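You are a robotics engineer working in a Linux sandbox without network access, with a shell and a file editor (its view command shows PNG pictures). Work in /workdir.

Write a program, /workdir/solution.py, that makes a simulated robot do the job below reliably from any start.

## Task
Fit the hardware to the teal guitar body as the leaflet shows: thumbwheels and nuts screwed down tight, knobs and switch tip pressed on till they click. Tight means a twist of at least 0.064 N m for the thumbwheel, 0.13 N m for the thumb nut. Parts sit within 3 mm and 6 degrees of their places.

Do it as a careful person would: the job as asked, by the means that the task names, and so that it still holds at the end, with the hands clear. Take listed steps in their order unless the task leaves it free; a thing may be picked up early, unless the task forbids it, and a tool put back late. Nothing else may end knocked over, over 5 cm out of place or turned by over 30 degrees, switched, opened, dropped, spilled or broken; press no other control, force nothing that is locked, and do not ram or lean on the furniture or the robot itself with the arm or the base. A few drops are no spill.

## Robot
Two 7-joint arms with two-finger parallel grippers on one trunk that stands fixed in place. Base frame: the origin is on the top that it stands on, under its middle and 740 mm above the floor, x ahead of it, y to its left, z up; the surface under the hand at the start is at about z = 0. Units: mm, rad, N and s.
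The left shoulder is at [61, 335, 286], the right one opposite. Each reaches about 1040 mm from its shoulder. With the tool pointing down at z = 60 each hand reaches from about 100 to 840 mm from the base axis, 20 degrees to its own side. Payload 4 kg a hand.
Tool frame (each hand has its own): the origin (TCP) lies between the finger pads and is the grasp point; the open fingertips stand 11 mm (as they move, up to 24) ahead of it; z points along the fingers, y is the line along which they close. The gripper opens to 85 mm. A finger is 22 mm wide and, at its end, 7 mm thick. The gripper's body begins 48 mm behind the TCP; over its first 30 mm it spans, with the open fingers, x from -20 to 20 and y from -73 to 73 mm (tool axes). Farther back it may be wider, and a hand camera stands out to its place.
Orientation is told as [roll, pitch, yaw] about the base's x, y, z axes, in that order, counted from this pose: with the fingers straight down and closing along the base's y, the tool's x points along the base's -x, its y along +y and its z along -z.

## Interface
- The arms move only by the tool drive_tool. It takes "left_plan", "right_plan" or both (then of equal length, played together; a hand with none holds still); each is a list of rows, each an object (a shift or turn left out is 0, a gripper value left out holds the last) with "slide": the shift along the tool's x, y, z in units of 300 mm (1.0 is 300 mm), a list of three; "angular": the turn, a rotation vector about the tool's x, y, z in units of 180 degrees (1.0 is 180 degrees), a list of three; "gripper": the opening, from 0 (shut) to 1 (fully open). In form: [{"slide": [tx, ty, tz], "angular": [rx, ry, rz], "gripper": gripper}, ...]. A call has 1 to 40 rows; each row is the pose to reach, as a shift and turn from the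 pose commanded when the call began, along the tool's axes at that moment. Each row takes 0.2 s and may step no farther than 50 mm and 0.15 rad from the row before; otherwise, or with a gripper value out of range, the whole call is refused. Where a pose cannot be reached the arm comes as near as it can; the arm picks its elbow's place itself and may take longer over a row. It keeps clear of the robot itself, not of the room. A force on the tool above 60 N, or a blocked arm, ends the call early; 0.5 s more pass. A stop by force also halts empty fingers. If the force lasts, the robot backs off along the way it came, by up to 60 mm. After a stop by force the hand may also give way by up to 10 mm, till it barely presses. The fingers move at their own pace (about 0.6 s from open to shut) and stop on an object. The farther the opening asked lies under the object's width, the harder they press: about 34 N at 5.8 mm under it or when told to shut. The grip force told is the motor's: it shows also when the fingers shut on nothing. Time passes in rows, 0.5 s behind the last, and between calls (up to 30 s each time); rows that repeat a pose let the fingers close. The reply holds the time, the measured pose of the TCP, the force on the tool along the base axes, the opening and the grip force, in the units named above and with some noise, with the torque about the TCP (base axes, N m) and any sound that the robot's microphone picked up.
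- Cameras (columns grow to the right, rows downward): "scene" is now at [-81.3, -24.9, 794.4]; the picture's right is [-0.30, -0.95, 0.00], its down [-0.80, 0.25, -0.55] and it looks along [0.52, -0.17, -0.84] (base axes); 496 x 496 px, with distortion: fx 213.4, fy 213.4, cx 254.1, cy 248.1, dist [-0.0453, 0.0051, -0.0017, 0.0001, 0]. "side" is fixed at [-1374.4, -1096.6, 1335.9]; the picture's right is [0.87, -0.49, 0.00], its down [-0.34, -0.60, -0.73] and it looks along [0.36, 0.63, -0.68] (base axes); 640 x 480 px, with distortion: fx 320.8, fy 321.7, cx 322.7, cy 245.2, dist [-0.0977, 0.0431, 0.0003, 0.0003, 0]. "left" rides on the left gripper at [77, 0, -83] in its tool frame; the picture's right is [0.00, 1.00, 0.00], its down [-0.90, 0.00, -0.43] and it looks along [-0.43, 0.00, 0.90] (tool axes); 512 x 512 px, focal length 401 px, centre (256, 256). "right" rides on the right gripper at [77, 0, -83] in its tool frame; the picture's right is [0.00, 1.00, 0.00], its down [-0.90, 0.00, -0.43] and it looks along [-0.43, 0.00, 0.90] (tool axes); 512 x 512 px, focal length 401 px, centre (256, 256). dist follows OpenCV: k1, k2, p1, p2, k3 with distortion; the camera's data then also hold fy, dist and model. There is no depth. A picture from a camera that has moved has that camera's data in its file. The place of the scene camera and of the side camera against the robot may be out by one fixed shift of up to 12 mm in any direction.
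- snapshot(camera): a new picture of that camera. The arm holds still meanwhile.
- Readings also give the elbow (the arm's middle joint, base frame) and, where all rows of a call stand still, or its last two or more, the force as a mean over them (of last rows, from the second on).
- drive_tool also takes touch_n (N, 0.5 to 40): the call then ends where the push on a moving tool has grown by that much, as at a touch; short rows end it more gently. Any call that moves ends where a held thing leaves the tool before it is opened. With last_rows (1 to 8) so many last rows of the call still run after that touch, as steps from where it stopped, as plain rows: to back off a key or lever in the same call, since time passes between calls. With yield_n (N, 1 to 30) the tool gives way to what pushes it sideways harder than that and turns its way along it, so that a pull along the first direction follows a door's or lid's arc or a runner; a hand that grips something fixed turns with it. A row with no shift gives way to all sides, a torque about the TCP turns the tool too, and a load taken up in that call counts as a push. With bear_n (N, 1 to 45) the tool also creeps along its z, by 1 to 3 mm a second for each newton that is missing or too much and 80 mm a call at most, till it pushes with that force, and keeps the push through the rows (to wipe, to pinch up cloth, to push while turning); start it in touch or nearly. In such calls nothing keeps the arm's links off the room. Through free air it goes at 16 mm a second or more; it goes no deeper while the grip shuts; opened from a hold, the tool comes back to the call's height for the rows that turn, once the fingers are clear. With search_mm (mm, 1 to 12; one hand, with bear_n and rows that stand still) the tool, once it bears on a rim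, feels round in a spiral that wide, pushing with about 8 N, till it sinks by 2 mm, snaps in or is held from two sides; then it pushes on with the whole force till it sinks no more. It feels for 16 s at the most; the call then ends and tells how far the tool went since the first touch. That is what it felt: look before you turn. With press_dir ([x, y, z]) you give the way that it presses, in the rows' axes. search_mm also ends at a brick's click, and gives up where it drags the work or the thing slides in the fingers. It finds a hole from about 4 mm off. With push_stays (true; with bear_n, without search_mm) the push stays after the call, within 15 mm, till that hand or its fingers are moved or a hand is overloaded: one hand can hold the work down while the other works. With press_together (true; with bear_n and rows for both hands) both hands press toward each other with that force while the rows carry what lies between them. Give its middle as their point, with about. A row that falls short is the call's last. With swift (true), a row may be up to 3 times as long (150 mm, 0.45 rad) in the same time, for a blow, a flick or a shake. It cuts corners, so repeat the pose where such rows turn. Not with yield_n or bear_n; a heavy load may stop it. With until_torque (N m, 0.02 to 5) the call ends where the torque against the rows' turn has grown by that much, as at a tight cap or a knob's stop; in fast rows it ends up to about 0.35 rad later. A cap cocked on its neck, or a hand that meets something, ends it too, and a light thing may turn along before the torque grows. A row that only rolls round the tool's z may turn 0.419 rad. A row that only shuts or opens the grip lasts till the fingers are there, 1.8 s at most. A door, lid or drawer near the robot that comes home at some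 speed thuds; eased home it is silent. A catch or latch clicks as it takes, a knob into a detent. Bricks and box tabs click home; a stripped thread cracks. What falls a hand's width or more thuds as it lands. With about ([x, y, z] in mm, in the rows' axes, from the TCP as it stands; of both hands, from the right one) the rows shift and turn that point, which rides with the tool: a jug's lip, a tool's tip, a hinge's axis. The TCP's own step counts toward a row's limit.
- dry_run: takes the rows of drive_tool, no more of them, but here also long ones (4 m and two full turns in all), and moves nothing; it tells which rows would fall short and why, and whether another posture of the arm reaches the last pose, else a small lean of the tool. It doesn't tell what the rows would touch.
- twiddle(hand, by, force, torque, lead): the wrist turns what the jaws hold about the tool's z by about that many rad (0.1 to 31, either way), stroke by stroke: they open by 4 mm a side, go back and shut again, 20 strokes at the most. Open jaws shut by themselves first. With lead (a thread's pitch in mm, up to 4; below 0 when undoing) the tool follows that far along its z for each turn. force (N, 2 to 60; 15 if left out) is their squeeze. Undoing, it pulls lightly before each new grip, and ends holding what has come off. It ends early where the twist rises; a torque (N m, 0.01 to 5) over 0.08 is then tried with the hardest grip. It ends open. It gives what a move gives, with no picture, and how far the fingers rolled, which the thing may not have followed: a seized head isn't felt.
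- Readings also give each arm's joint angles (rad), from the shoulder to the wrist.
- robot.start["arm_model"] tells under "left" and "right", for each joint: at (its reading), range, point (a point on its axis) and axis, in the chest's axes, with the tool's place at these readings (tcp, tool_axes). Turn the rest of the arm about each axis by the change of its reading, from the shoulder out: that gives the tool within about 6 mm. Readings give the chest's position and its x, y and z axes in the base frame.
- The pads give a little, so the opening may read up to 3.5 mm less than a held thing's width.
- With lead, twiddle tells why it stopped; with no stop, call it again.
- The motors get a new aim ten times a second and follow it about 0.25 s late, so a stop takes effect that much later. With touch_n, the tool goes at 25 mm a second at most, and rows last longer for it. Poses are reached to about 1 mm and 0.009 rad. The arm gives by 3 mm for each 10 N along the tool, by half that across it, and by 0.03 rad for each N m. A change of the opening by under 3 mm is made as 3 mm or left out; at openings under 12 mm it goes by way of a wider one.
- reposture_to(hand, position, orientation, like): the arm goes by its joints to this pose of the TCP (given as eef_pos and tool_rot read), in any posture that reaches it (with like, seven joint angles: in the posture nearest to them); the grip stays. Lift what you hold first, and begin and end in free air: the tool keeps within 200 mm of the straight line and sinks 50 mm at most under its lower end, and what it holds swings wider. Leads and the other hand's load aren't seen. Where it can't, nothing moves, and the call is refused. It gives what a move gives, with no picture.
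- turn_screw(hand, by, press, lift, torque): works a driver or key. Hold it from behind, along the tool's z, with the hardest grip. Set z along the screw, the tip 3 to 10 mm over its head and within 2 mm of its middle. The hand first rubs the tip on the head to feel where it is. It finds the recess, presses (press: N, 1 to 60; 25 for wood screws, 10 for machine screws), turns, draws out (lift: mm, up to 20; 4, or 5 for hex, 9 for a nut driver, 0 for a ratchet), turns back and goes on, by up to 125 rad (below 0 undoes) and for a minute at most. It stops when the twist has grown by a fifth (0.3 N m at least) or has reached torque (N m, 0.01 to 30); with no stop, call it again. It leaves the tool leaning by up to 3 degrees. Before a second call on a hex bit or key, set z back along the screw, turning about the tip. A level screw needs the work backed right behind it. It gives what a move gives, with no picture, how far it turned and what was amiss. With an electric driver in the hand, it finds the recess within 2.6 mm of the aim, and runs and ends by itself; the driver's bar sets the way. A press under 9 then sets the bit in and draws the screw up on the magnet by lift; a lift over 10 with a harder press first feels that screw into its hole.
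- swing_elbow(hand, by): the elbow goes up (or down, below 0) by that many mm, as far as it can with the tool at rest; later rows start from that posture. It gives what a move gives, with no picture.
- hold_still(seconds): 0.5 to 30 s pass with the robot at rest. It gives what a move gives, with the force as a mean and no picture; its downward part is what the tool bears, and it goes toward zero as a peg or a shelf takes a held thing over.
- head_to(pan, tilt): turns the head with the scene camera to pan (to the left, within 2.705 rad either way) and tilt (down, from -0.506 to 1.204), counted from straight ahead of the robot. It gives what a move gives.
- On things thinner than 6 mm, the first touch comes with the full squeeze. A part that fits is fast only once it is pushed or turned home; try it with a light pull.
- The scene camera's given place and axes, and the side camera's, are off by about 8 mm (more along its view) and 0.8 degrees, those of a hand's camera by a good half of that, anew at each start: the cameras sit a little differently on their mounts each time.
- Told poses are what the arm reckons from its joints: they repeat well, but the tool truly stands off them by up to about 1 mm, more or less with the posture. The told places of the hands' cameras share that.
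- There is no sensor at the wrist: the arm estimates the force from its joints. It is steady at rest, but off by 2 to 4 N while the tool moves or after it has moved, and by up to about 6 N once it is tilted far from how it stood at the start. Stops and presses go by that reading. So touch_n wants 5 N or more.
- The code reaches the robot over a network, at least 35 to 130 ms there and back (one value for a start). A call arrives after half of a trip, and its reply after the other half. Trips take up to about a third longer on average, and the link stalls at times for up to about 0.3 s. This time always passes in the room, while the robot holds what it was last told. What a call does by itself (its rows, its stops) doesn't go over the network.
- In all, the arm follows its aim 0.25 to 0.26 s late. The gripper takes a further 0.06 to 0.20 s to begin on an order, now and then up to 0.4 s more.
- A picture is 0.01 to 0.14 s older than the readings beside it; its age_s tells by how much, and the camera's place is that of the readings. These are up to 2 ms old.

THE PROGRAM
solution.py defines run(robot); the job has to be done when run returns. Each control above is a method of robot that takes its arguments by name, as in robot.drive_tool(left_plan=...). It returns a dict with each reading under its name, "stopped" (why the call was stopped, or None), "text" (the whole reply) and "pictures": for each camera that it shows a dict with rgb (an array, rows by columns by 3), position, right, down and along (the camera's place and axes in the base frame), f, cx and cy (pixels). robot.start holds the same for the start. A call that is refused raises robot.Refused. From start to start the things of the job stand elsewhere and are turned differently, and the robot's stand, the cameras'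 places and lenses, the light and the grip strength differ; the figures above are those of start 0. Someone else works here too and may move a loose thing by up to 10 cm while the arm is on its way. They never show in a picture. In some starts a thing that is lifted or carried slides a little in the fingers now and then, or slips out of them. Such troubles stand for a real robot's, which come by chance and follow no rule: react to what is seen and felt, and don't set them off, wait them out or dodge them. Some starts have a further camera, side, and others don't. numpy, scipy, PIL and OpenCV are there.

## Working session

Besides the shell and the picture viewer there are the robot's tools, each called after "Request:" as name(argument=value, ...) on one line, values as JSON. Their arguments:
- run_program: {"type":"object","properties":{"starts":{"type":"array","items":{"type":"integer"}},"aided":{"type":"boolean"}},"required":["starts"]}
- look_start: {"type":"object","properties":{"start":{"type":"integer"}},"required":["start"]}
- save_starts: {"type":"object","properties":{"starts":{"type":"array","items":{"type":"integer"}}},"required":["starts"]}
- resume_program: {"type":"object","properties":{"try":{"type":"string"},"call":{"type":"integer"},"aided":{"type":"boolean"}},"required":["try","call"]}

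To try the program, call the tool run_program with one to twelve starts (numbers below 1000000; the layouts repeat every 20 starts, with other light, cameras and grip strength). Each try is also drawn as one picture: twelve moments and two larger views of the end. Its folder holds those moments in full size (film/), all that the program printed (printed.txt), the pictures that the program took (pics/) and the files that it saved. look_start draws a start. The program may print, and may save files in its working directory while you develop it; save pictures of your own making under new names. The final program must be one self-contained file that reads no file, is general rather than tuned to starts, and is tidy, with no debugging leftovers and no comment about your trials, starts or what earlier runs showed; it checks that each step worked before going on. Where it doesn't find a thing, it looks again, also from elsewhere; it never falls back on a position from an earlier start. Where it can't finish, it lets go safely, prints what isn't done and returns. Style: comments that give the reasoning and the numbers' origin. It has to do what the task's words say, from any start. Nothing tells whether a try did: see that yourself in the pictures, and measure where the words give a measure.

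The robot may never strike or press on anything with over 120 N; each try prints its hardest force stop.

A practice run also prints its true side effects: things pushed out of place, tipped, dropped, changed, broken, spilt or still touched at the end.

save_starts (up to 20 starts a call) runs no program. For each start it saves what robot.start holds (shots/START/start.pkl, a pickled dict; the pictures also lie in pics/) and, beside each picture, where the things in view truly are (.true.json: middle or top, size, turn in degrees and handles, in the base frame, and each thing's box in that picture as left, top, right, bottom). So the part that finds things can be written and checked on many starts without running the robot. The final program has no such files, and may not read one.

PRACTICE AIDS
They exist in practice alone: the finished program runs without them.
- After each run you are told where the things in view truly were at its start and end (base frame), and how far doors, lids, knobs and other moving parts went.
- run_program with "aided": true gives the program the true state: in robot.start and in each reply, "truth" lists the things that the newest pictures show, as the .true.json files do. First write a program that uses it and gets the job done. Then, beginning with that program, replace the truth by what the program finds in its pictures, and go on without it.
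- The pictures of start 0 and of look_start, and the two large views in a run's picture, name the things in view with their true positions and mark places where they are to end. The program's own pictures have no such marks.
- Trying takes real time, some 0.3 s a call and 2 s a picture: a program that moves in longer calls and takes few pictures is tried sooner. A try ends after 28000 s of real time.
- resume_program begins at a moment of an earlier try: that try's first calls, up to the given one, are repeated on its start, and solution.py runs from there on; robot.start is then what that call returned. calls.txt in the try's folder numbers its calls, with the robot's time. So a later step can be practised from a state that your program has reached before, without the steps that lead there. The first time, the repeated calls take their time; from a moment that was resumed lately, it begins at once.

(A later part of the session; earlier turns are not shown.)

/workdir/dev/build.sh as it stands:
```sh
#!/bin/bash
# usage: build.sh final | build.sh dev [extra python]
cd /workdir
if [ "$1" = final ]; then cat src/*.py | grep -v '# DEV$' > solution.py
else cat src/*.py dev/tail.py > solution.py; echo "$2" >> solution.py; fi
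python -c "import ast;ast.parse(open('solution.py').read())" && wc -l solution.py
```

```bash
cd /workdir; sed -n 201,546p src/j_bench.py
```

```text
                return [arm.look()]
        log('   no view')  # DEV
        return []

    def overview(self, arm, spot):
        """Look at a place from high up, as straight down as the arm allows."""
        roll = arm.polar(arm.aim)[5]
        poses = [(lean, aimed(spot, heading, lean)) for heading in np.arange(16) * math.pi / 8
                 for lean in (-0.3, -0.15, 0, 0.2, 0.45, 0.65, 0.85)]
        return self.look_from(arm, [Choice(2 * abs(lean - CAMERA_TILT) + 0.2 * abs(arm.polar(pose)[5] - roll), pose)
                                    for lean, pose in poses])

    def nearer_arm(self, spot):
        return min(self.arms, key=lambda arm: np.linalg.norm(spot - arm.shoulder))

    def survey_spots(self):
        return [self.body.apply([u, v, -BODY_TOP]) for u, v in SURVEY]

    def find_body(self):
        """Find the body with the head's camera; failing that, with the arms out of the way and the head turned."""
        grid, yaws = Grid((0, -800), (800, 800), 5), np.radians(np.arange(-180, 180, 4))
        score, body = spot_body(View(self.robot.start['pictures']['scene']), grid, yaws)
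        for pan in (0, -0.6, 0.6):
            if score > 0.6:
                break
            for arm in self.arms:
                self.park(arm)
            self.robot.head_to(pan=pan, tilt=1.0)
            picture = self.robot.snapshot(camera='scene')['pictures']['scene']
            score, body = max((score, body), spot_body(View(picture), grid, yaws), key=lambda match: match[0])
        if score < 0.4:
            raise Trouble('the teal body is not in view')
        self.body = body

    def refind_body(self, arm):
        """Look at the whole body from above, in case it has been moved. Returns the pictures."""
        views = self.overview(arm, self.body.p)
        for view in views:
            score, body = respot_body(view, self.body, 130)
            log('body from above', score, body.p, body.yaw)  # DEV
            if score > 0.45:
                self.set_body(body)
        return views

    def set_body(self, body):
        self.body = body
        for part in self.parts:
            if part.seat is not None:
                part.pose = body @ part.seat

    def calibrate(self, arm):
        for _ in range(3):
            views = []
            for roll, best_lean, distance, u, v in CALIBRATION:
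                poses = [(lean, aimed(self.body.apply([u, v, 0]), heading, lean, distance))
                         for heading in np.arange(24) * math.pi / 12 for lean in (-0.2, 0, 0.25, 0.5)]
                views += self.look_from(arm, [Choice(2 * abs(arm.polar(pose)[5] - roll) + 2 * abs(lean - best_lean), pose)
                                              for lean, pose in poses])
            if len(views) > 3:
                mount, body, share = calibrate(views, self.body)
                log('calibrated', arm.name, mount[:3], np.degrees(mount[3:]), body.p, np.degrees(body.yaw), share, len(views))  # DEV
                if share > 0.75:
                    arm.mount = mount
                    self.set_body(body)
                    return
            self.refind_body(arm)
        raise Trouble(f'the {arm.name} camera does not show the recesses of the body where they should be')

    def survey(self):
        """Map the bench from high up, calibrate both hand cameras on the body, and find the parts."""
        self.find_body()
        seen = {}
        for arm in self.arms:
            seen[arm] = self.refind_body(arm)
            spots = [spot for spot in self.survey_spots() if self.nearer_arm(spot) is arm]
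            for spot in spots[::-arm.side]:
                seen[arm] += self.overview(arm, spot)
            arm.grey = mat_colour(seen[arm], self.body)
            for view in seen[arm]:
                view.grey = arm.grey
            self.overviews += seen[arm]
        self.map_room()
        for arm in self.arms[::-1]:
            self.calibrate(arm)
            for view in seen[arm]:
                view.remount(arm.mount)
        postures = [(kind.standing, 1 + kind.rest) for kind in LEAFLET_ORDER] + [(TIP.lying, 1)]
        self.adopt(search(self.overviews, postures, self.room, False), 0.42)
        self.first_views, self.origins = list(self.overviews), [part.prism() for part in self.parts]
        self.room = None
        self.map_room()
        log_state(self)  # DEV

    def map_room(self):
        prisms = self.origins + self.rest + [part.prism() for part in self.parts]
        self.room = Room(self.overviews, self.body, prisms, self.room)

    def look_round(self, part):
        """Room that no camera has looked through counts as filled, so more pictures may open a way to a part."""
        for by in ((0, 0, 0), (50, 0, 0), (0, 50, 0), (-50, 0, 0), (0, -50, 0)):
            self.overviews += self.overview(self.nearer_arm(part.middle), part.middle + by)
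        self.map_room()

    def free_seats(self, kind):
        return [seat for seat in kind.seats if not any(part.home is seat for part in self.parts)]

    def could_be(self, part):
        """Whether a part seen here is still missing, is on the table or the body, and is not where another is."""
        kind, middle = part.kind, part.middle
        # The table begins under the robot.
        on_table = -30 < middle[0] < self.room.wall and abs(self.body.local(middle)[0]) < BENCH_HALF
        # It is high up over the body and low away from it; at the body's side it may lean on that.
        apart = self.things()[0].gaps(middle[None] * [1, 1, 0], 1.0)[0]
        borne = middle[2] > 30 if apart < 0 else middle[2] < 30 or apart < kind.radius and middle[2] < 55
        # Parts are laid out apart; later they may have fallen across each other, or onto their seat.
        core = middle + 0.8 * (part.pose.apply(kind.corners) - middle)
        taken = any(math.dist(other.middle[:2], middle[:2]) < 3 + other.kind.half[0] / 2 if self.origins else
                    other.prism().gaps(np.vstack([core, middle]) * [1, 1, 0], 0.01).min() < 0 for other in self.parts)
        on_seat = any(np.linalg.norm((self.body.local(middle) - seat.p)[:2]) < 7 for seat in self.free_seats(kind))
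        return (on_table and borne and (on_seat or not taken) and self.doubts(part) < 2
                and len(kind.seats) > sum(other.kind is kind for other in self.parts))

    def adopt(self, found, least):
        """Take over the best of these (score, part). Returns whether there was any."""
        count = len(self.parts)
        for score, part in sorted(found, key=lambda item: -item[0]):
            if score > least and self.could_be(part):
                self.ground(part)
                self.parts.append(part)
                log('found', part.kind.name, part.middle, round(part.frame.yaw, 2), 'lies' * int(part.lies), 'inverted' * int(part.inverted), score)  # DEV
        guard = first(part for part in self.parts if part.kind is GUARD and 8 < part.frame.p[2] < 20)
        if guard and not self.rest:
            floor = self.room.floor(guard.middle)
            self.rest = [Prism(guard.frame.apply(lifted(polygon, 0)), floor + top, 0.7) for polygon, top in REST]
        return len(self.parts) > count

    def likelihood(self, part, views):
        """0 to 1. A part looks right from all sides, is hardly inside other things, and is new since the survey."""
        posture, edges, views = part.posture, part.posture.edges.moved(part.frame), part.showing(views)
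        if not views:
            return 0.0
        frame, match = locate(views, part.kind.edges.moved(posture.offset), part.frame,
                              [1, 1, 0.5, 0, 0, 0.05 * bool(posture.period)])
        part.pose = frame @ posture.offset
        # It may be hidden or in the glare in some of the pictures.
        score = np.quantile(match * [paint_fits(view, posture, frame) for view in views], 0.6)
        crowded = min(thing.gaps(part.middle[None], 0.0)[0] for thing in ROBOT_FEET + [self.room]) < 0
        if self.displaced(part):
            shifts = np.array(list(itertools.product(span(3, 1.5), span(3, 1.5), [0])))
            before = max(agreement(view, edges, shifts).max() for view in self.first_views) / len(edges.points)
            # Mere grain agrees by up to 0.3. Something is left of the score, as the survey may have missed it.
            score *= 1 - np.clip(before - 0.3, 0, 0.45)
        return score * (0.6 if crowded else 1) * (0.8 if len(views) < 2 else 1)

    def displaced(self, part):
        return all(math.dist(origin.middle, part.middle[:2]) > 10 for origin in self.origins)

    def doubts(self, part):
        """How often this part has been looked for in vain at its place."""
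        return sum(other.kind is part.kind and np.linalg.norm(other.middle - part.middle) < 10 for other in self.phantoms)

    def ground(self, part):
        """Planning goes by the floors' true heights, so the few mm that pictures are off are taken out."""
        corners = part.pose.apply(part.kind.corners)
        foot = corners[corners[:, 2].argmin()] if part.leans else part.frame.p
        floor = self.room.floor(foot)
        for level in (floor, floor + part.kind.rest * (not part.leans), self.body.p[2]):
            if abs(level - foot[2]) < 4:
                part.pose = part.pose.shifted(UP * (level - foot[2]))
                break

    def seek(self, kind, near=None):
        """Look for a missing part round the place where it last was, and then all over the bench."""
        postures = [(posture, floor) for posture in kind.postures for floor in (1, self.body.p[2])]
        postures += [(kind.standing, 1 + kind.rest)] * bool(kind.rest)
        spots = sorted(self.survey_spots() + [self.body.p], key=lambda spot: self.nearer_arm(spot).parked)
        rounds = [spots[k:k + 4] for k in range(0, len(spots), 4)]
        if near is not None:
            rounds[:0] = near + [(0, 0, 0), (40, 40, 0)], near + [(110, 0, 0), (0, 130, 0), (-110, 0, 0), (0, -130, 0)]
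        views, guesses = [], [Part(kind, self.body @ seat) for seat in self.free_seats(kind)]
        for places in rounds:
            new = [view for spot in places for view in self.overview(self.nearer_arm(spot), spot * [1, 1, 0])]
            views += new
            guesses += [part for _, part in search(new, postures, self.room, True) if self.could_be(part)][:10]
            found = sorted(((self.likelihood(part, views), part) for part in guesses), key=lambda item: -item[0])
            # It may also lean or lie on something. Any shape fits better with so much freedom, hence the 0.1.
            leaning = [part.tilted(part.showing(views)) for _, part in found[:6] if len(part.showing(views)) > 1]
            found += [(self.likelihood(part, views) - 0.1, part) for part in leaning]
            log('seek', kind.name, [(round(float(s), 2), *p.middle.round().tolist(), round(np.degrees(arccos(p.pose.R[2, 2])))) for s, p in sorted(found, key=lambda i: -i[0])[:3]])  # DEV
            # Parts come to 0.65 and more, look-alikes to under 0.5; a doubtful one is tried only in the end.
            if self.adopt(found, 0.33 if places is rounds[-1] else 0.55):
                return
        self.phantoms.clear()
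        raise Trouble(f'no {kind.name} is to be seen on the bench')

    # ---- choosing grips

    def easiest(self, arm, poses, hand, obstacles, margin=0.0):
        """Of these tool poses, the one that is best reached straight from above."""
        choices = [Choice(0, pose) for pose in poses]
        return first(self.ranked(arm, choices, hand, obstacles, margin, (0, 15, 40, 75))) or NO_CHOICE

    def handiest(self, poses, hand, obstacles):
        """The arm that gets best to one of these poses, and that pose. Changing arms takes time."""
        choices = {arm: self.easiest(arm, poses, hand, obstacles) for arm in self.arms}
        arm = min(choices, key=lambda arm: choices[arm].cost + 0.3 * arm.parked)
        if choices[arm].pose is None:
            raise OutOfReach(f'neither hand gets to {poses[0].p.round()}')
        return arm, choices[arm].pose

    @staticmethod
    def releases(kind, held, target):
        """The tool poses that put a part held like this at target, with the hand on top and the fingers level."""
        _, across, along = (target.R[2] @ kind.turns @ held.R.T).T
        return [target @ Pose(R=axes) @ held.inverse() for axes in kind.turns[(abs(across) < 0.15) & (along < -0.44)]]

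    def placing(self, arm, kind, held, width, target, obstacles, margin=0.0):
        """The tool pose at which to let go. It may be a little high where the fingers have no room."""
        # On the body a part has to be 2.5 mm into its guide before it is let go.
        guided = max(0, kind.entry - self.body.local(target.p)[2] - 2.5)
        best, poses = NO_CHOICE, self.releases(kind, held, target)
        for drop in (0, 2.2, 3.45, 5.4, 7.3, 10):
            if drop <= guided and 0.15 * drop < best.cost:
                cost, pose = self.easiest(arm, [pose.shifted(drop * UP) for pose in poses],
                                          hand_balls(width, SPARE), obstacles, margin)
                best = min(best, Choice(cost + 0.15 * drop, pose), key=cost_of)
        return best

    def moves(self, part, targets, but=None):
        """For each of the targets that the part can be taken to in one grip, the easiest way to do so."""
        obstacles, options, frame = self.obstacles(but or part), grips(part, part.overturned), part.frame
        turns = [frame] if part.lies else [frame @ alike for alike in part.kind.alike]
        nominal = [(frame @ grip.tool).inverse() @ part.pose for grip in options]
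        # If the fingers cannot be square to a leaning or thin part, one may stay over the mat or the rest's foot.
        slopes = (None, 0, 0.05, -0.05, 0.12, -0.12) if part.leans else (None, 0.05, -0.05) if part.kind.rest else (None,)
        if part.kind.rest and not self.displaced(part):
            # It overhangs its rest on all sides.
            obstacles, slopes = [obstacle for obstacle in obstacles if obstacle not in self.rest], (None,)

        @functools.cache
        def picking(k, arm):
            width, poses = options[k].width, [turned @ options[k].tool for turned in turns]
            for slope in slopes:
                cost, pose = self.easiest(arm, [pose if slope is None else sloped(pose, width, slope) for pose in poses],
                                          hand_balls(width, SPARE), obstacles)
                if pose is not None:
                    return Choice(cost + 5 * abs(slope or 0), pose)
            return NO_CHOICE

        for target in targets:
            best = Move(math.inf, None, part, 0, None, target)
            to_seat = part.stands and target.p[2] > BODY_TOP / 2
            for (k, grip), arm in itertools.product(enumerate(options), self.arms):
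                cost = grip.cost + 0.3 * arm.parked + (grip.risk if to_seat else 0)
                if cost < best.cost and self.releases(part.kind, nominal[k], target) and cost + picking(k, arm).cost < best.cost:
                    picking_cost, pick = picking(k, arm)
                    # The true grip will be up to half a mm off the planned one.
                    cost += picking_cost + self.placing(arm, part.kind, gripped(pick, part), grip.width, target,
                                                        obstacles, 0.5).cost
                    if cost < best.cost:
                        best = Move(cost, arm, part, grip.width, pick, target)
            if best.arm:
                yield best

    def free_spots(self, part, near):
        """Level, roomy places on the table for this part, the handiest first and 60 mm apart."""
        room, radius = self.room, part.kind.radius
        points = room.grid.at(0)[::2, ::2][room.flat[::2, ::2] > radius + 8]
        gaps = [thing.gaps(points, radius + 20) for thing in self.things(part) + ROBOT_FEET + [room]]
        # To take it up again a hand needs room higher up too, and is at ease 300 to 540 mm from its shoulder.
        gaps = np.min(gaps + [room.gaps(points + 110 * UP, 65)], 0)
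        reach = np.min([abs(np.linalg.norm((points - arm.shoulder)[:, :2], axis=1) - 420) for arm in self.arms], 0)
        costs = np.linalg.norm((points - near)[:, :2], axis=1) - 6 * np.minimum(gaps, 30) + 3 * np.maximum(reach, 120)
        spots = []
        for k in np.argsort(costs):
            if gaps[k] > 0 and len(spots) < 20 and all(math.dist(points[k], spot) > 60 for spot in spots):
                spots.append(points[k] + UP * room.floor(points[k]))
        return spots

    def by_the_table(self, part, target, layings):
        """The best move to one of these poses on the table, rated by the harder of it and the move after it."""
        best, found = None, 0
        for move in self.moves(part, layings):
            laid = Part(part.kind, move.target)
            if best is None or move.cost < best.cost:
                after = (target if laid.stands else laid.pose if laid.overturned else
                         laid.frame if laid.lies else laid.frame @ part.kind.lying.offset)
                for onward in self.moves(laid, [after], part):
                    move = move._replace(cost=max(move.cost, onward.cost))
                    best, found = min(best or move, move, key=cost_of), found + (move.cost < 6)
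            # The more fair ones have been tried, the less is to be hoped for from the rest.
            if best and best.cost < EASY + 0.3 * max(0, found - 4):
                break
        return best

    def next_move(self, part, seat):
        """Straight to its seat if one grip does it with ease; else by way of the table if that is easier.

        A part that leans settles anyhow as the fingers shut, so it is always laid flat first."""
        kind, target = part.kind, self.body @ seat
        if part.overturned and not part.leans:
            return first(self.moves(part, [part.pose]))
        best = first(self.moves(part, [target] * (part.stands and not part.leans)))
        spots = self.free_spots(part, (part.middle + target.p) / 2)
        # What cannot be stood up in one grip is first laid on its side where a hand can lean towards it,
        # or else taken as it is to where there is more room.
        offsets = [Pose()] + [kind.lying.offset] * (part.inverted and not part.overturned)
        offsets += [part.frame.inverse() @ part.pose] * (not part.stands)
        for extra, offset in enumerate(offsets, 1):
            if best is None or best.cost > EASY + extra:
                period = 2 * math.pi if abs(offset.R[2, 2]) < 0.5 else kind.period or 0.1
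                layings = [upright(spot, yaw) @ offset for spot in spots for yaw in np.arange(0, period, math.pi / 4)]
                move = self.by_the_table(part, target, layings)
                if move and (best is None or move.cost + extra < best.cost):
                    best = move._replace(cost=move.cost + extra)
        return best

    def ways_out(self, part):
        """Straight ways over the table that leave a part with more room, as (cost, way)."""
        room, lengths = self.room, np.arange(0, 91, 6)
        things = self.things(part) + ROBOT_FEET + [room]
        points = part.pose.apply(part.kind.edges.points[::3]) * [1, 1, 0] + 3 * UP
        for angle in np.arange(24) * math.pi / 12:
            ways = lengths[:, None] * turn_z(part.frame.yaw + angle)[:, 0]
            path = points + ways[:, None]
            gaps = np.min([thing.gaps(path, 0.1) for thing in things], 0)
            hits, on_mat = (gaps < 0).mean(1), room.grid.lookup(room.on_mat, path).any(1)
            # It must not run into more than it touches now, nor from the bare table against the mat's edge.
            free = np.cumsum((hits > hits[0] + 0.02) | (on_mat > on_mat[0])) == 0
            worth = (np.minimum(gaps.min(1), 30) + np.minimum(room.grid.lookup(room.flat, path).min(1), 15)
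                     + np.minimum(room.gaps(path.mean(1) + 110 * UP, 65), 0) - lengths / 8)
            gain = (worth - worth[0]) * free
            if gain.max() > 2:
                # Pushed slantwise, a long part mostly just turns.
                yield bool(part.kind.period) * abs(math.sin(2 * angle)) - gain.max() / 10, ways[gain.argmax()]

    def best_shove(self, part):
        """The best push for a part that cannot be gripped where it is, from one tool pose to another, or None."""
        found, hand, obstacles = [], hand_balls(0), self.obstacles(part)
        for (cost, way), arm in itertools.product(self.ways_out(part), self.arms):
            for more, start in self.ranked(arm, pushers(part, way), hand, obstacles + [part.prism()], 0, (0, 15, 40)):
                end = start.shifted(way + 10 * unit(way))
                if self.clearance(arm, straight(start, end, 5), hand, obstacles).min() > 0 and arm.strain(end) < 2:
                    found.append(Move(cost + more, arm, part, 0, start, end))
                    break
        return min(found, key=cost_of, default=None)
```

```bash
cd /workdir; sed -n 1,320p src/k_work.py
```

```text
# ---------------------------------------------------------------- measuring from near

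HOVER = 22.0    # how far over a thing the hand stops to look


class Inspector(Bench):
    """Measures parts and seats with the camera of the hand that is going to work on them."""

    def hover_over(self, part, pose):
        """pose raised till the fingertips are HOVER above the part."""
        return pose.shifted(UP * (part.prism().top + HOVER - pose.apply([0, 0, tip_reach(0)])[2]))

    def look_twice(self, arm, hover, points, but=None):
        """Two pictures of these points for depth, the second from hover.

        The tool's axes stay as they will be for the work, so that errors of arm and camera cancel."""
        heading = turn_z(math.atan2(hover.R[1, 0], hover.R[0, 0]))
        # Set back by 55 mm the camera is nearly over the thing.
        poses = [hover.shifted(heading @ shift) for shift in (
            (-55, 0, 5), (-55, 0, 40), (-30, 45, 25), (-30, -45, 25), (0, 45, 40), (0, -45, 40), (45, 0, 40), (0, 0, 70))]
        views = self.look_from(arm, [Choice(k / 2 + 5 * (1 - share), pose) for k, (pose, share)
                                     in enumerate(zip(poses, arm.would_show(poses, points))) if share > 0.2])
        self.go(arm, hover, but)
        return views + [arm.look()]

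    def missing(self, part):
        self.parts.remove(part)
        self.phantoms.append(part)
        print(f'The {part.kind.name} is not at {part.middle[:2].round()}; looking for it.')
        self.seek(part.kind, part.middle)

    def refit_loose(self, arm, part, hover):
        """Measure a loose part. Returns the picture from hover, or None if the part is not there."""
        kind, before, doubts = part.kind, part.pose, self.doubts(part)
        views = self.look_twice(arm, hover, before.apply(kind.corners), part)
        floor = self.room.floor(part.middle)
        match = part.measure(views, kind.edges, 6, span(1.5, 1.5), floor).mean()
        if len(kind.marks) and not part.lies:
            # Glare may hide the marks too, but then their edges still match.
            marked = any(shows_marks(view, kind, part.frame) for view in views)
            if marked if part.inverted else not marked and match < 0.6:
                part.swap_ends()
                match = part.measure(views, kind.edges, 3, span(1.5, 1.5), floor).mean()
        paint = max(paint_fits(view, part.posture, part.frame) for view in views)
        log('loose', kind.name, 'at', part.middle, 'off', part.pose.p - before.p, round(wrap(part.pose.yaw - before.yaw), 3), 'match', match, 'paint', round(paint, 2))  # DEV
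        log_fit(views, kind, part.pose)  # DEV
        if match > 0.5 and part.stands and self.mistaken(part, views):
            return None
        # Good fits match by 0.65 and more. What has been found here a second time is believed more readily.
        if match < (0.35 if doubts else 0.5) or paint < 0.3 * (match < 0.7 or not doubts):
            part.pose = before
            self.missing(part)
            return None
        if kind in PRESSED_ON and not part.lies:
            if all(part.shows_hole(view, 0 if part.inverted else kind.height) for view in views) != part.inverted:
                part.swap_ends()
        return views[-1]

    def mistaken(self, part, views):
        """Whether it has the colours of the kind with the same outline, which glare hides from afar."""
        def paint(kind):
            return np.mean([paint_fits(view, kind.standing, part.frame) for view in views])

        twin = first(kind for kind in LEAFLET_ORDER if kind is not part.kind and kind.radius == part.kind.radius)
        if twin is None or paint(twin) < paint(part.kind) + 0.3 or not self.free_seats(twin):
            return False
        log('mistaken', part.kind.name, paint(part.kind), paint(twin))  # DEV
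        # If that makes one too many of that kind, the others are in doubt and will be looked for anew.
        if sum(other.kind is twin for other in self.parts) == len(twin.seats):
            self.parts = [other for other in self.parts if other.kind is not twin or other.seat is not None]
        part.kind = twin
        self.ground(part)
        return True

    def look_closely(self, part, headings):
        """refit_loose with the camera towards one of these headings; beside the body from higher up."""
        opening, place = min(2 * part.kind.radius + 30, FULL_OPEN), upright(part.middle, part.frame.yaw)
        poses = [self.hover_over(part, place @ Pose(R=tool_axes(heading, lean)) @ Pose(-UP * 24))
                 for heading in headings for lean in (-0.25, 0)]
        for rise in (0, 30):
            with contextlib.suppress(OutOfReach):
                arm, hover = self.handiest([pose.shifted(rise * UP) for pose in poses], hand_balls(opening),
                                           self.obstacles(part))
                arm.grip(opening)
                return self.refit_loose(arm, part, hover)
        raise OutOfReach(f'neither hand gets over the {part.kind.name}')

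    def tell_ends(self, part):
        """Look at one end of a lying part to see whether that is the one with the hole, if a hand gets there."""
        kind, part.ends_tried = part.kind, True
        view = self.look_closely(part, [end + skew for end in (0, math.pi) for skew in (0, -0.3, 0.3, -0.55, 0.55)])
        if view is not None:
            facing_top = part.pose.local(view.camera.p)[2] > 0
            if part.shows_hole(view, kind.height * facing_top) == facing_top:
                part.swap_ends()
            part.ends_known = True
            self.ground(part)

    def refit_held(self, arm, view):
        """Measure how the part sits in the fingers: it may have slid or turned between the pads."""
        kind, tool = arm.load.kind, view.tool
        pads = tool @ Pose(UP * (tip_reach(arm.width) - 4))
        own = pads.inverse() @ tool @ arm.held
        normal = unit(np.cross(tool.R[:, 1], pads.p - view.camera.p))
        axes = np.column_stack([normal, tool.R[:, 1], np.cross(normal, tool.R[:, 1])])
        # One picture does not tell how far away the part is, so that is left out of the fit.
        skew = 0.01 * bool(kind.period)
        fits = []
        for pitch, play in (((0,), 0.002), (span(0.44, 0.04), 0.03)):
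            spread = [1, 0.6, 0.02, skew, play, skew]
            pose, _ = locate([view], kind.edges.moved(own), pads, spread, axes, x=span(8), pitch=pitch)
            # The grip is known to 0.35 mm. What the part is off by more, it has slid downwards.
            off = (pose.p - pads.p) @ normal
            way = 0.35 ** 2 * normal + max(0, 4 * off ** 2 - 0.35 ** 2) * normal[2] * UP
            pose = pose.shifted(off * (way / (way @ normal) - normal))
            fits.append(locate([view], kind.edges.moved(own), pose, spread, axes))
        log('held', kind.name, *[x for pose, match in fits for x in (pads.local(pose.p), Rotation.from_matrix(pads.R.T @ pose.R).as_rotvec(degrees=True), match, '|')])  # DEV
        (straight_on, plain_match), (turned, match) = fits
        arm.held = gripped(tool, Part(kind, (turned if match[0] > plain_match[0] + 0.1 else straight_on) @ own))
        log_fit([view], kind, tool @ arm.held)  # DEV

    def landmarks(self, views):
        """The edges of the body and of the fitted parts that these pictures can show."""
        fitted = [part for part in self.parts if part.seat is not None]
        shapes = [(None, LANDMARKS.moved(self.body))] + [(part, part.kind.proud.moved(part.pose)) for part in fitted]
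        kept = []
        for owner, edges in shapes:
            rays = np.array([unit(view.camera.p - edges.points) for view in views])
            points = edges.points + rays * np.array([0, 3, 7, 12, 18, 26])[:, None, None, None]
            shown = np.any([view.shows(view.project(edges.points)) for view in views], 0)
            for part in fitted:
                if part is not owner:
                    shown &= part.prism().gaps(points, 0.01).min((0, 1)) > 0
            kept.append(edges[shown])
        return join(kept)

    def refit_body(self, views, seat, kind, poses, least=0.45):
        """Measure the body's pose at a seat, past a part of this kind with these poses in the pictures.

        Returns whether it is about where it was."""
        views = [copy.copy(view) for view in views]
        for view, pose in zip(views, poses):
            view.usable = view.usable.copy()
            for corners in kind.blocks:
                view.hide(pose.apply(corners), 4)
        at = self.body @ seat
        edges = self.landmarks(views).moved(at.inverse())
        found, match = locate(views, edges, at, [1, 1, 1, 0, 0, 0.01], x=span(4), y=span(4), z=span(1), yaw=span(0.01, 0.01))
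        log('body', 'off', found.p - at.p, round(np.degrees(wrap(found.yaw - at.yaw)), 2), 'match', match, 'points', len(edges.points))  # DEV
        if match.max() >= least:
            self.set_body(found @ seat.inverse())
        return match.max() >= least

    def regain_body(self, arm):
        """Find the body from above, and then its fittings. Returns whether it has been moved."""
        before, views = self.body, self.refind_body(arm)
        views += self.look_from(arm, [Choice(abs(lean - 0.3), aimed(self.body.p, heading, lean, 260))
                                      for heading in np.arange(12) * math.pi / 6 for lean in (0, 0.3, 0.6)])
        if views:
            edges = self.landmarks(views).moved(self.body.inverse())
            found, match = locate(views, edges, self.body, [1, 1, 1, 0, 0, 0.01],
                                  x=span(9, 1.5), y=span(9, 1.5), yaw=span(0.06, 0.012))
            log('regained', found.p - before.p, np.degrees(found.yaw - before.yaw), match)  # DEV
            self.set_body(found)
        distance, angle = before.gap(self.body)
        return distance > 3 or angle > 0.02

    def home_for(self, part, seat):
        """Of the poses on the seat that look alike, the one that is nearest to the part's."""
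        return min((self.body @ seat @ alike for alike in part.kind.alike), key=lambda pose: pose.gap(part.pose)[1])

    def examine(self, arm, hover, part, seat):
        """Measure where a part is on its seat, and count it as fitted if all is right."""
        kind = part.kind
        views = self.look_twice(arm, hover, part.pose.apply(kind.corners), part)
        if not self.refit_body(views, seat, kind, [part.pose] * 2) and self.regain_body(arm):
            raise Trouble('the body has been moved')
        part.pose = home = self.home_for(part, seat)
        match = part.measure(views, kind.proud, 2, np.arange(-2, kind.entry - seat.p[2] + 2), home.p[2] - 1)
        off, angle = home.local(part.pose.p), home.gap(part.pose)[1]
        log('seat', kind.name, 'off', off, 'angle', round(np.degrees(angle), 1), 'match', match)  # DEV
        log_fit(views, kind, part.pose)  # DEV
        if match.mean() < 0.4:
            self.missing(part)
        # Of the 3 mm and 6 degrees allowed, 0.6 mm and 2 degrees are left for the measurement's own error.
        elif np.linalg.norm(off * [1, 1, off[2] > 0]) < 2.4 and angle < 0.07:
            if part.fast or kind not in (*THREADS, *PRESSED_ON):
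                part.home, part.seat = seat, self.body.inverse() @ part.pose


# ---------------------------------------------------------------- the work

STAND_OFF = 150.0   # how far back one hand waits before it takes a part from the other


def corner_first(kind, entry, held):
    """Tool poses that hook a pickup into its cavity or a ring over its pickup, from where their rims are level.

    They have 0.6 mm of play a side, and caught on a rim they turn in the fingers and wedge. Tilted, one
    corner enters with 2 mm to spare; laid against its mate it then guides the rest as the part levels out."""
    level, side = entry @ held, -1 if kind is RING else 1
    # The corner that is away from the hand, so that the tilt lifts the hand and stands it up.
    x, y, _ = np.where(level.local(entry.apply(-UP * 100)) < 0, 1, -1)
    corner = Pose((19 * x, 35 * y, 0))
    steps = (1, -1.5, 3), (1, -1.5, -2.5), (1, 1.3, -2.5), (0.5, 1.3, -2.5), (0, 1.3, -2.5), (0, 0, -4)
    return [level @ corner @ Pose((side * out * x, side * out * y, z), turn(tilt * np.array([-0.065 * y, 0.11 * x, 0])))
            @ corner.inverse() @ held.inverse() for tilt, out, z in steps]


class Fitter(Inspector):
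    """Picks, places, screws and presses, and looks whether each has worked."""

    # ---- taking and putting down

    def take(self, move):
        """Returns whether the hand now holds the part."""
        arm, part = move.arm, move.part
        planned, bearing = part.frame, (part.posture, part.leans)
        arm.grip(move.width + SPARE)
        if self.refit_loose(arm, part, self.hover_over(part, move.pick)) is None:
            return False
        pick = part.frame @ planned.inverse() @ move.pick
        distance, angle = pick.gap(move.pick)
        if distance > 4 or angle > 0.1 or (part.posture, part.leans) != bearing:
            self.ground(part)
            return False
        part.misses += 1
        with self.attempt(arm, pick):
            if not arm.can_follow(straight(arm.aim, pick)):
                raise OutOfReach(f'the {arm.name} arm does not get down to the {part.kind.name}')
            above = self.hover_over(part, pick).p[2] - HOVER - pick.p[2]
            arm.approach(pick, (above + 11, above + 3))
            unloaded = arm.lift
            short = arm.feel(pick, step=3)
            log('down', round(short, 2), arm.pose.p - pick.p, 'lift', arm.lift)  # DEV
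            if short > 2:
                raise Trouble(f'the fingers met something {short:.0f} mm above the grip on the {part.kind.name}')
            arm.grip(move.width + 4)
            tips = pick.apply(hand_balls(move.width)[:, :3])[:, 2].min()
            if part.kind.rest and tips > part.pose.apply(part.kind.corners)[:, 2].min():
                # Off its rest, a thin part is held only by fingertips that slide along the ground.
                arm.feel(pick.shifted(-UP * 4), step=1)
                log('floor', arm.pose.p - pick.p, arm.lift - unloaded)  # DEV
                arm.ease(unloaded)
            self.shut(arm, part, move.width, pick)
        arm.slide(arm.aim.shifted(UP * 36))
        return True

    @staticmethod
    def shut(arm, part, width, pick):
        arm.grip(0)
        arm.settle()
        log('shut', round(arm.width, 1), 'of', width, 'moved', arm.pose.p - pick.p, 'lift', arm.lift)  # DEV
        # The pads give, so the opening reads up to 3.5 mm less than the width.
        if not -4.5 < arm.width - width < 2:
            raise Trouble(f'the fingers shut to {arm.width:.0f} mm on a {part.kind.name} of {width:.0f} mm')
        # The pads bring the part to their middle; the other two ways it stays as the hand met it.
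        arm.load, arm.across, arm.holding = part, width, arm.width
        arm.held = gripped(pick, part).shifted(arm.pose.local(pick.p) * [1, 0, 1])

    def let_go(self, arm):
        """Open the fingers and go straight up, clear of the part."""
        part, arm.load = arm.load, None
        part.pose, part.ends_tried, part.tries, part.misses = arm.pose @ arm.held, False, 0, 0
        arm.grip(arm.across + SPARE)
        arm.slide(self.hover_over(part, arm.aim))

    def put_down(self, arm, target):
        """Stand or lay what the hand holds on the table."""
        part = arm.load
        _, pose = self.placing(arm, part.kind, arm.held, arm.across, target, self.obstacles())
        if pose is None:
            raise Trouble(f'there is no room to put the {part.kind.name} down')
        release = pose @ arm.held
        self.go(arm, pose.shifted(UP * 40))
        self.refit_held(arm, arm.look())
        pose = release @ arm.held.inverse()
        arm.approach(pose, (18, 6))
        unloaded = arm.lift
        short = arm.feel(pose.shifted(-UP * 1.2))
        log('put down', round(short, 2), arm.lift - unloaded)  # DEV
        arm.ease(unloaded)
        self.let_go(arm)
        part.pose = Pose(part.pose.p, release.R).shifted(UP * (self.room.floor(part.middle) - part.frame.p[2]))

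    def set_aside(self, arm):
        """Put what the hand holds down wherever there is room, upright if the grip allows."""
        kind, spots = arm.load.kind, self.free_spots(arm.load, (arm.pose.p + arm.shoulder) / 2)
        for posture, spot, k in itertools.product((kind.standing, kind.lying, kind.inverted), spots, range(4)):
            if arm.load is not None:
                with contextlib.suppress(Trouble):
                    self.put_down(arm, upright(spot, k * QUARTER) @ posture.offset)
                arm.check_load()

    def shove(self, move):
        """Push a part over the table with the shut fingertips, and see where it has got to."""
        arm, start = move.arm, move.pick
        rows = straight(start, move.target, 4)
        arm.grip(0)
        with self.attempt(arm, start):
            self.go(arm, start.shifted(UP * 40))
            arm.approach(start, (18, 6))
            unloaded, low = arm.lift, start.apply(hand_balls(0)[:, :3])[:, 2].min() < 4
            if arm.feel(start.shifted(-UP * 6 * low)) > 1 + 6 * low:
                raise Trouble(f'the fingers do not get down behind the {move.part.kind.name}')
            arm.ease(unloaded)
        if low:
            # They keep 0.8 mm above the ground that they have touched, and step up or down at the mat's edge.
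            tips = np.array([row.apply(UP * tip_reach(0)) for row in rows])
            floors = MAT_TOP * (Prism(self.room.mat, BODY_TOP, 13).gaps(tips, 0.1) < 0)
            rows = [row.shifted(UP * (arm.aim.p[2] - start.p[2] + 0.8 + step)) for row, step in zip(rows, floors - floors[0])]
        arm.drive(rows, touch_n=12)
        log('shoved', move.part.kind.name, 'from', start.p, 'by', move.target.p - start.p, 'went', arm.pose.p - start.p)  # DEV
        arm.slide(arm.aim.shifted(UP * 40))
        self.missing(move.part)

    def meeting(self, giver):
        """Where the held part can be passed on: the giver's pose, and the other hand's grip from the part's top."""
```

```bash
cd /workdir; sed -n 321,628p src/k_work.py
```

```text
        taker, held, mine = self.other(giver), giver.held, hand_balls(giver.width, SPARE)

        def cost(grip):
            theirs = hand_balls(grip.width, SPARE)
            between = (held @ grip.tool).apply(theirs[:, :3])[:, None] - mine[:, :3]
            return grip.cost - min((np.linalg.norm(between, axis=-1) - theirs[:, 3:] - mine[:, 3]).min(), 20) / 5

        grip = min(grips(Part(giver.load.kind, Pose()), True), key=cost)
        steps = np.arange(16) * math.pi / 8
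        turns = [turn_z(yaw) @ turn_y(tilt) @ tool_axes(roll) for yaw in steps for tilt in steps[1:5] for roll in steps]
        options = []
        for place, axes in itertools.product(((420, 0, 200), (450, 130, 330), (450, -130, 330)), turns):
            pose = Pose(place, axes)
            stops = [(arm, tool @ Pose(-UP * back)) for back in (0, STAND_OFF)
                     for arm, tool in ((giver, pose), (taker, pose @ held @ grip.tool))]
            # Neither hand points upwards or reaches across from the other's side.
            if all(stop.R[2, 2] < 0.2 and arm.side * stop.R[1, 2] < 0.05 for arm, stop in stops):
                strain = sum(arm.strain(stop) for arm, stop in stops)
                options += [(strain + place[2] / 100 + self.bad_luck(giver, pose), pose, stops)] * (strain < math.inf)
        obstacles = self.obstacles()
        for _, pose, stops in sorted(options, key=lambda option: option[0]):
            if all(self.clearance(arm, [stop], mine, obstacles, 10)[0] > 0 for arm, stop in stops):
                return pose, grip
        raise Trouble(f'there is no room to turn the {giver.load.kind.name} over')

    def hand_over(self, giver):
        """Turn a long part the right way up: the other hand takes it from its top and puts it down."""
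        part, taker = giver.load, self.other(giver)
        pose, grip = self.meeting(giver)
        self.go(giver, pose)
        self.refit_held(giver, giver.look())
        part.pose = giver.pose @ giver.held
        pick = part.pose @ grip.tool
        taker.grip(grip.width + SPARE)
        with self.attempt(giver, pose):
            self.travel(taker, pick @ Pose(-UP * STAND_OFF))
            try:
                taker.slide(pick @ Pose(-UP * 35))
                taker.settle()
                taker.feel(pick, step=3)
                log('met', taker.pose.local(pick.p), np.degrees(taker.pose.gap(pick)[1]), taker.read('contact_force'))  # DEV
                if taker.pose.gap(pick)[0] > 2.5:
                    raise Trouble(f'the {taker.name} hand does not get round the {part.kind.name}')
                self.shut(taker, part, grip.width, pick)
                giver.load = None
            finally:
                # Whichever hand does not have the part backs out.
                leaving = giver if taker.load is part else taker
                leaving.grip(max(leaving.width, grip.width) + SPARE)
                leaving.slide(leaving.aim @ Pose(-UP * STAND_OFF))
        self.set_aside(taker)

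    # ---- fitting

    def line_up(self, arm, seat):
        """Bring the held part over its seat and measure both. Returns the tool pose at which to let go."""
        kind, least = arm.load.kind, 0.45
        for _ in range(4):
            # If need be the fingers do without their own margin of 1 mm; the obstacles keep theirs.
            pose = first(self.placing(arm, kind, arm.held, arm.across, self.body @ seat, self.obstacles(), margin).pose
                         for margin in (0, -0.9))
            if pose is None:
                raise Trouble(f'the {kind.name} cannot be brought to its seat in this grip')
            release = self.body.inverse() @ pose @ arm.held
            hover = pose.shifted(UP * (max(kind.entry, 8) + HOVER - release.p[2]))
            views = self.look_twice(arm, hover, (self.body @ seat).apply(kind.corners))
            self.refit_held(arm, views[-1])
            if not self.refit_body(views, seat, kind, [view.tool @ arm.held for view in views], least):
                # If it is where it was after all, the pictures are merely poor.
                least = 0.45 if self.regain_body(arm) else 0.2
                continue
            goal = self.body @ release @ arm.held.inverse()
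            distance, angle = goal.gap(pose)
            if distance < 5 and angle < 0.08:
                return goal
        raise Trouble(f'the {kind.name} and its seat are not seen clearly enough')

    def insert(self, arm, seat):
        """Lower the held part onto its seat, press it on if it is of that kind, and let go."""
        part, kind = arm.load, arm.load.kind
        goal = self.line_up(arm, seat)

        def depth(pose):
            return kind.entry - self.body.local((pose @ arm.held).p)[2]

        entry, full = goal.shifted(UP * depth(goal)), kind.entry - seat.p[2]
        # A threaded part stops where its thread begins, and one that is pressed on 2 mm before its click.
        wanted = min(depth(goal), full - THREADS.get(kind, 2 * (kind in PRESSED_ON))) - 1.2
        arm.approach(entry, (16, 11, 7, 3.5))
        unloaded, arm.heard_click = arm.lift, False
        log('above', arm.pose.p - entry.p, np.degrees(arm.pose.gap(goal)[1]), 'depth wanted', wanted)  # DEV
        lead_in = corner_first(kind, entry, arm.held) if kind in (*PICKUPS, RING) else []
        arm.feel(*lead_in, goal.shifted(-UP * 1.2))
        log('lowered', arm.pose.p - entry.p, np.degrees(arm.pose.gap(goal)[1]), 'depth', depth(arm.pose), 'force', arm.read('contact_force'), 'lift', arm.lift - unloaded)  # DEV
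        # What is 5 mm into its guide finds the rest of the way by itself.
        if depth(arm.pose) < min(wanted, 5):
            arm.slide(Pose(arm.aim.p, goal.R))
            arm.push(10, search_mm=6 if self.bad_luck(arm, goal) else 4)
            log('searched', arm.pose.p - entry.p, 'depth', depth(arm.pose), 'force', arm.read('contact_force'))  # DEV
            if kind.period:
                # The hand also sinks if a long part is caught at one end and turns between the pads.
                self.refit_held(arm, arm.look())
            if depth(arm.pose) < min(wanted, 5) or (arm.pose @ arm.held).R[2, 2] < math.cos(0.08):
                self.failures.append((arm, goal))
                arm.ease(unloaded)
                arm.slide(arm.aim.shifted(UP * HOVER))
                raise Trouble(f'the {kind.name} does not go onto its seat')
        # The pads hold about 27 N along the fingers; off its shaft, so much would turn the part over.
        for force in (19, 26):
            if kind in PRESSED_ON and not arm.heard_click and (force < 20 or depth(arm.pose) > wanted):
                arm.push(force)
                log('pressed', force, 'depth', depth(arm.pose), arm.heard_click)  # DEV
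        arm.ease(unloaded)
        part.fast = kind in PRESSED_ON and arm.heard_click
        log('eased', 'depth', depth(arm.pose), 'lift', arm.lift - unloaded)  # DEV
        self.let_go(arm)
        self.examine(arm, arm.aim, part, seat)

    def started(self, kind, seat):
        """The part that is on this seat's guide and only needs screwing or pressing home, if any."""
        # What does not go home in so many tries is taken off again, unless it is screwed fast.
        most = 2 if kind in (*THREADS, *PRESSED_ON) else 1
        for part in self.parts:
            if part.kind is kind and part.seat is None and (part.tries < most or part.fast and kind in THREADS):
                home = self.home_for(part, seat)
                (x, y, z), angle = home.local(part.pose.p), home.gap(part.pose)[1]
                if math.hypot(x, y) < 2.5 + kind.radius / 30 and z < kind.entry - seat.p[2] - 1 and angle < 0.25:
                    return part
        return None

    def come_over(self, part, seat, poses, width):
        """Bring a hand over a started part and look again. Returns the arm and the best of these poses."""
        before = part.pose.p
        try:
            arm, pose = self.handiest(poses, hand_balls(width, SPARE), self.obstacles(part))
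        except OutOfReach:
            part.tries += 1
            raise
        arm.grip(2 * part.kind.radius + SPARE)
        self.examine(arm, self.hover_over(part, pose), part, seat)
        return arm, pose.shifted(part.pose.p - before)

    def tighten(self, part, seat):
        kind, hold = part.kind, holds(part.kind)[0]
        poses = [upright(part.pose.p) @ alike @ tool_for(hold, 0, -PAD_HALF) for alike in kind.alike]
        arm, pose = self.come_over(part, seat, poses, hold.width)
        if self.started(kind, seat) is not part:
            return
        part.tries += 1
        pose.p[:2] = self.body.apply(seat.p)[:2]
        way = max(0, self.body.local(part.pose.p)[2] - seat.p[2])
        arm.approach(pose, (kind.height + 14, kind.height + 7, kind.height + 2))
        if arm.feel(pose, step=3) > 2:
            raise Trouble(f'the fingers do not get round the {kind.name}')
        turns, stopped = 0.0, None
        for _ in range(round(way / PITCH) + 5):
            # One turn a call. The arm does not follow steps as fine as the thread, so it is set down in between.
            before, stopped = stopped, arm.call('twiddle', hand=arm.name, by=2 * math.pi, lead=PITCH, force=25,
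                                                torque=TORQUES[kind])
            rolled = float(re.search(r'fingers rolled: *(-?[\d.]+)', arm.reply['text']).group(1))
            turns += rolled / (2 * math.pi)
            arm.settle()
            log('twiddled', rolled, stopped, 'off', arm.pose.p - pose.p, 'way', way, 'width', arm.width, 'F', arm.read('contact_force'))  # DEV
            # A single stop may be a mere snag; tight is what stops again without turning on.
            if before and stopped and rolled < 0.3:
                part.fast = 'torque' in stopped
                break
            axes = turn_z(arm.pose.yaw - pose.yaw) @ pose.R
            arm.slide(Pose(pose.p - UP * min(turns * PITCH, way), axes))
        arm.grip(2 * kind.radius + SPARE)
        arm.slide(self.hover_over(part, arm.aim))
        self.examine(arm, self.hover_over(part, pose), part, seat)
        if way < 2 and not stopped:
            # Its two faces look alike, but upside down it slides over the thread and spins on its seat.
            part.swap_ends()

    def press_home(self, part, seat):
        """Press with the shut fingertips: hard on a part that has not clicked, lightly on one that hangs."""
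        kind, clicks = part.kind, part.kind in PRESSED_ON
        spots = part.pose.apply(lifted(kind.outline * (0 if clicks else 0.85), kind.height))
        spots = spots[np.argsort(-spots[:, 2])[:1 if clicks else 2]]
        poses = [tool_for(Hold(0, heading, 0, *spot), lean, 0 if lean else -PAD_HALF) for spot in spots
                 for heading in np.arange(12) * math.pi / 6 for lean in (0, 0.15, 0.3)]
        arm, pose = self.come_over(part, seat, poses, 0)
        if self.started(kind, seat) is not part:
            return
        part.tries += 1
        arm.grip(0)
        arm.approach(pose, (12, 4))
        unloaded = arm.lift
        arm.feel(pose.shifted(-UP * 6))
        arm.push(36 if clicks else 8)
        log('pressed home', arm.pose.p - pose.p, arm.heard_click)  # DEV
        arm.ease(unloaded)
        arm.slide(self.hover_over(part, arm.aim))
        # Having borne more than any push fit needs, it is judged by its height alone.
        part.fast = clicks
        arm.grip(2 * kind.radius + SPARE)
        self.examine(arm, arm.aim, part, seat)

    # ---- the job

    def reconsider(self, part):
        """A part that no hand can take may be a look-alike or lie otherwise, or more pictures may open a way."""
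        self.look_round(part)
        try:
            self.look_closely(part, np.arange(16) * math.pi / 8)
        except OutOfReach:
            self.missing(part)

    def step_towards(self, kind, seat):
        """Do the next thing that brings a part of this kind nearer to being fitted."""
        for arm in self.arms:
            if arm.load is not None:
                return self.insert(arm, seat)
        part = self.started(kind, seat)
        if part is not None:
            return (self.tighten if kind in THREADS else self.press_home)(part, seat)
        loose = [part for part in self.parts if part.kind is kind and part.seat is None]
        if not loose:
            return self.seek(kind)
        for part in loose:
            if part.lies and kind in PRESSED_ON and not part.ends_known and not part.ends_tried:
                return self.tell_ends(part)
        # One that lies on the body goes first, as it may be in the way; then one that has fallen, maybe on the other.
        on_body = [part for part in loose if part.middle[2] > BODY_TOP - 10]
        fallen = [part for part in loose if self.displaced(part) and part not in on_body]
        groups = on_body, fallen, [part for part in loose if part not in on_body + fallen]
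        moves = first(list(filter(None, (self.next_move(part, seat) for part in group))) for group in groups)
        move = min(moves or [], key=cost_of, default=None)
        part = move.part if move else first(groups)[0]
        shove = part.misses > 1 and part not in on_body and self.best_shove(part)
        if shove:
            return self.shove(shove)
        if move is None:
            part.misses += 2
            self.reconsider(part)
            raise Trouble(f'no hand had room to take a {kind.name}')
        log('move', kind.name, move.arm.name, 'cost', round(move.cost, 2), 'w', move.width, 'lean', round(math.asin(move.pick.R[2, 0]), 2), 'from', move.part.middle, 'to', move.target.p)  # DEV
        passing = move.target is move.part.pose
        if not self.take(move):
            return None
        if move.target.gap(self.body @ seat)[0] < 1:
            return self.insert(move.arm, seat)
        if passing:
            return self.hand_over(move.arm)
        return self.put_down(move.arm, move.target)

    def recover(self, arm, regrip):
        """After trouble: look for what has fallen, and get an empty hand up out of whatever it is in."""
        arm.settle()
        part = arm.load
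        if arm.lost_load:
            arm.load, part.pose = None, arm.pose @ arm.held
            self.parts.remove(part)
            arm.slide(arm.aim.shifted(UP * 30 * (arm.aim.p[2] < 130)))
            self.seek(part.kind, part.middle)
        elif part is not None and (regrip or not part.stands):
            self.set_aside(arm)
        elif part is None and not arm.parked and arm.aim.p[2] < 130:
            arm.grip(arm.width + SPARE)
            arm.slide(arm.aim.shifted(UP * 40))

    def fit(self, kind, seat):
        troubles = 0
        for _ in range(36):
            if seat not in self.free_seats(kind):
                return
            log_step(self, kind, seat)  # DEV
            try:
                self.step_towards(kind, seat)
            except Trouble as trouble:
                log('TROUBLE', trouble)  # DEV
                troubles += 1
                if troubles > 11:
                    raise
                print(f'Trying again: {trouble}.')
                for arm in self.arms:
                    with contextlib.suppress(Trouble):
                        self.recover(arm, troubles % 2 == 0)
        raise Trouble(f'the {kind.name} does not end up fitted')

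    def finish(self):
        """Put down whatever is still held, take the hands away and tell what is not done."""
        for arm in self.arms:
            with contextlib.suppress(Trouble):
                if arm.load is not None:
                    self.set_aside(arm)
            if arm.lost_load:
                arm.load = None
        for arm in self.arms * 2:
            with contextlib.suppress(Trouble):
                self.park(arm)
        undone = [kind.name for kind in LEAFLET_ORDER for _ in self.free_seats(kind)]
        print('Not done: ' + ', '.join(undone) + '.' if undone else 'All parts are fitted.')


def run(robot):
    fitter = Fitter(robot)
    try:
        fitter.survey()
        for kind in LEAFLET_ORDER:
            for seat in kind.seats:
                fitter.fit(kind, seat)
    except Trouble as trouble:
        print(f'Stopped: {trouble}.')
    finally:
        fitter.finish()
```

```bash
cd /workdir; sleep 200; cat dev/sim23.txt | tail -30; echo; cat dev/flip23.txt; cat dev/t_flip.py
```

```text
L10 cpu 91 rows 2899
    thumb nut: r6.2/-0.45 nvR [goal] r7.7/-0.45 nvR [goal] l8.6/-0.6 (14s)
    pickguard: r4.0/0.15 l3.0 (55s)
    switch tip: r4.3 r3.3/1.08 r1.3 (8s)
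L12 cpu 82 rows 2929
    pickup ring: r2.7/-0.15 (1s)
    pickguard: r4.2 l3.2 (61s)
    switch tip: r3.7/0.84 r1.6/-0.15 (9s)

import sys; sys.path.insert(0,'/workdir/dev')
from sim import *
def job(L):
    b=from_survey(Run(LAY[L])); setup(); fake(b); out='L%d'%L; rng=np.random.default_rng(L)
    for kind in LEAFLET_ORDER[:8]:
        for k,seat in enumerate(kind.seats):
            p=first(p for p in b.parts if p.kind is kind and p.seat is None)
            if p is None: continue
            t=time.process_time(); test=None
            if kind in THREADS and (k+L)%2: p.pose=b.body@seat; p.swap_ends(); test='flipped'
            elif kind in PICKUPS or (kind is RING and k):
                spot=b.free_spots(p,p.middle)[int(rng.integers(0,3))]; post=kind.lying if kind is not BLACK_PICKUP else kind.inverted
                p.pose=upright(spot,rng.uniform(0,6.28))@post.offset; test='lying' if post is kind.lying else 'inverted'
            if test:
                try: b.fit(kind,seat); res=''
                except (Trouble,Stop) as e: res=' FAILED %s'%e
                out+='\n   %s %s:%s%s (%.0fs)'%(kind.name,test,summary(),res,time.process_time()-t)
            p.pose=b.body@seat; p.home=p.seat=seat
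            for a in b.arms: a.load=None; set_pose(a,a.parking())
    return out
if __name__=='__main__':
    from multiprocessing import Pool
    for r in Pool(2,maxtasksperchild=1).imap(job,[int(a) for a in sys.argv[1:]]): print(r,flush=True)
```

```bash
cd /workdir; sleep 120; cat dev/sim23.txt | tail -12; cat dev/flip23.txt; ps aux | grep -c "dev/"; dev/build.sh dev "CUT=5400"
```

```text
    pickguard: r4.0/0.15 l3.0 (55s)
    switch tip: r4.3 r3.3/1.08 r1.3 (8s)
L12 cpu 82 rows 2929
    pickup ring: r2.7/-0.15 (1s)
    pickguard: r4.2 l3.2 (61s)
    switch tip: r3.7/0.84 r1.6/-0.15 (9s)
L14 cpu 74 rows 3060
    thumbwheel: l3.9/-0.3 (5s)
    pickguard: r3.9/-0.15 l2.9 (44s)
    switch tip: l4.1/-0.45 r3.1/1.08 r1.3 (7s)
L3 cpu 25 rows 2949
    switch tip: l4.3/-0.45 r2.6/1.08 r1.6 (13s)
8
2790 solution.py
```

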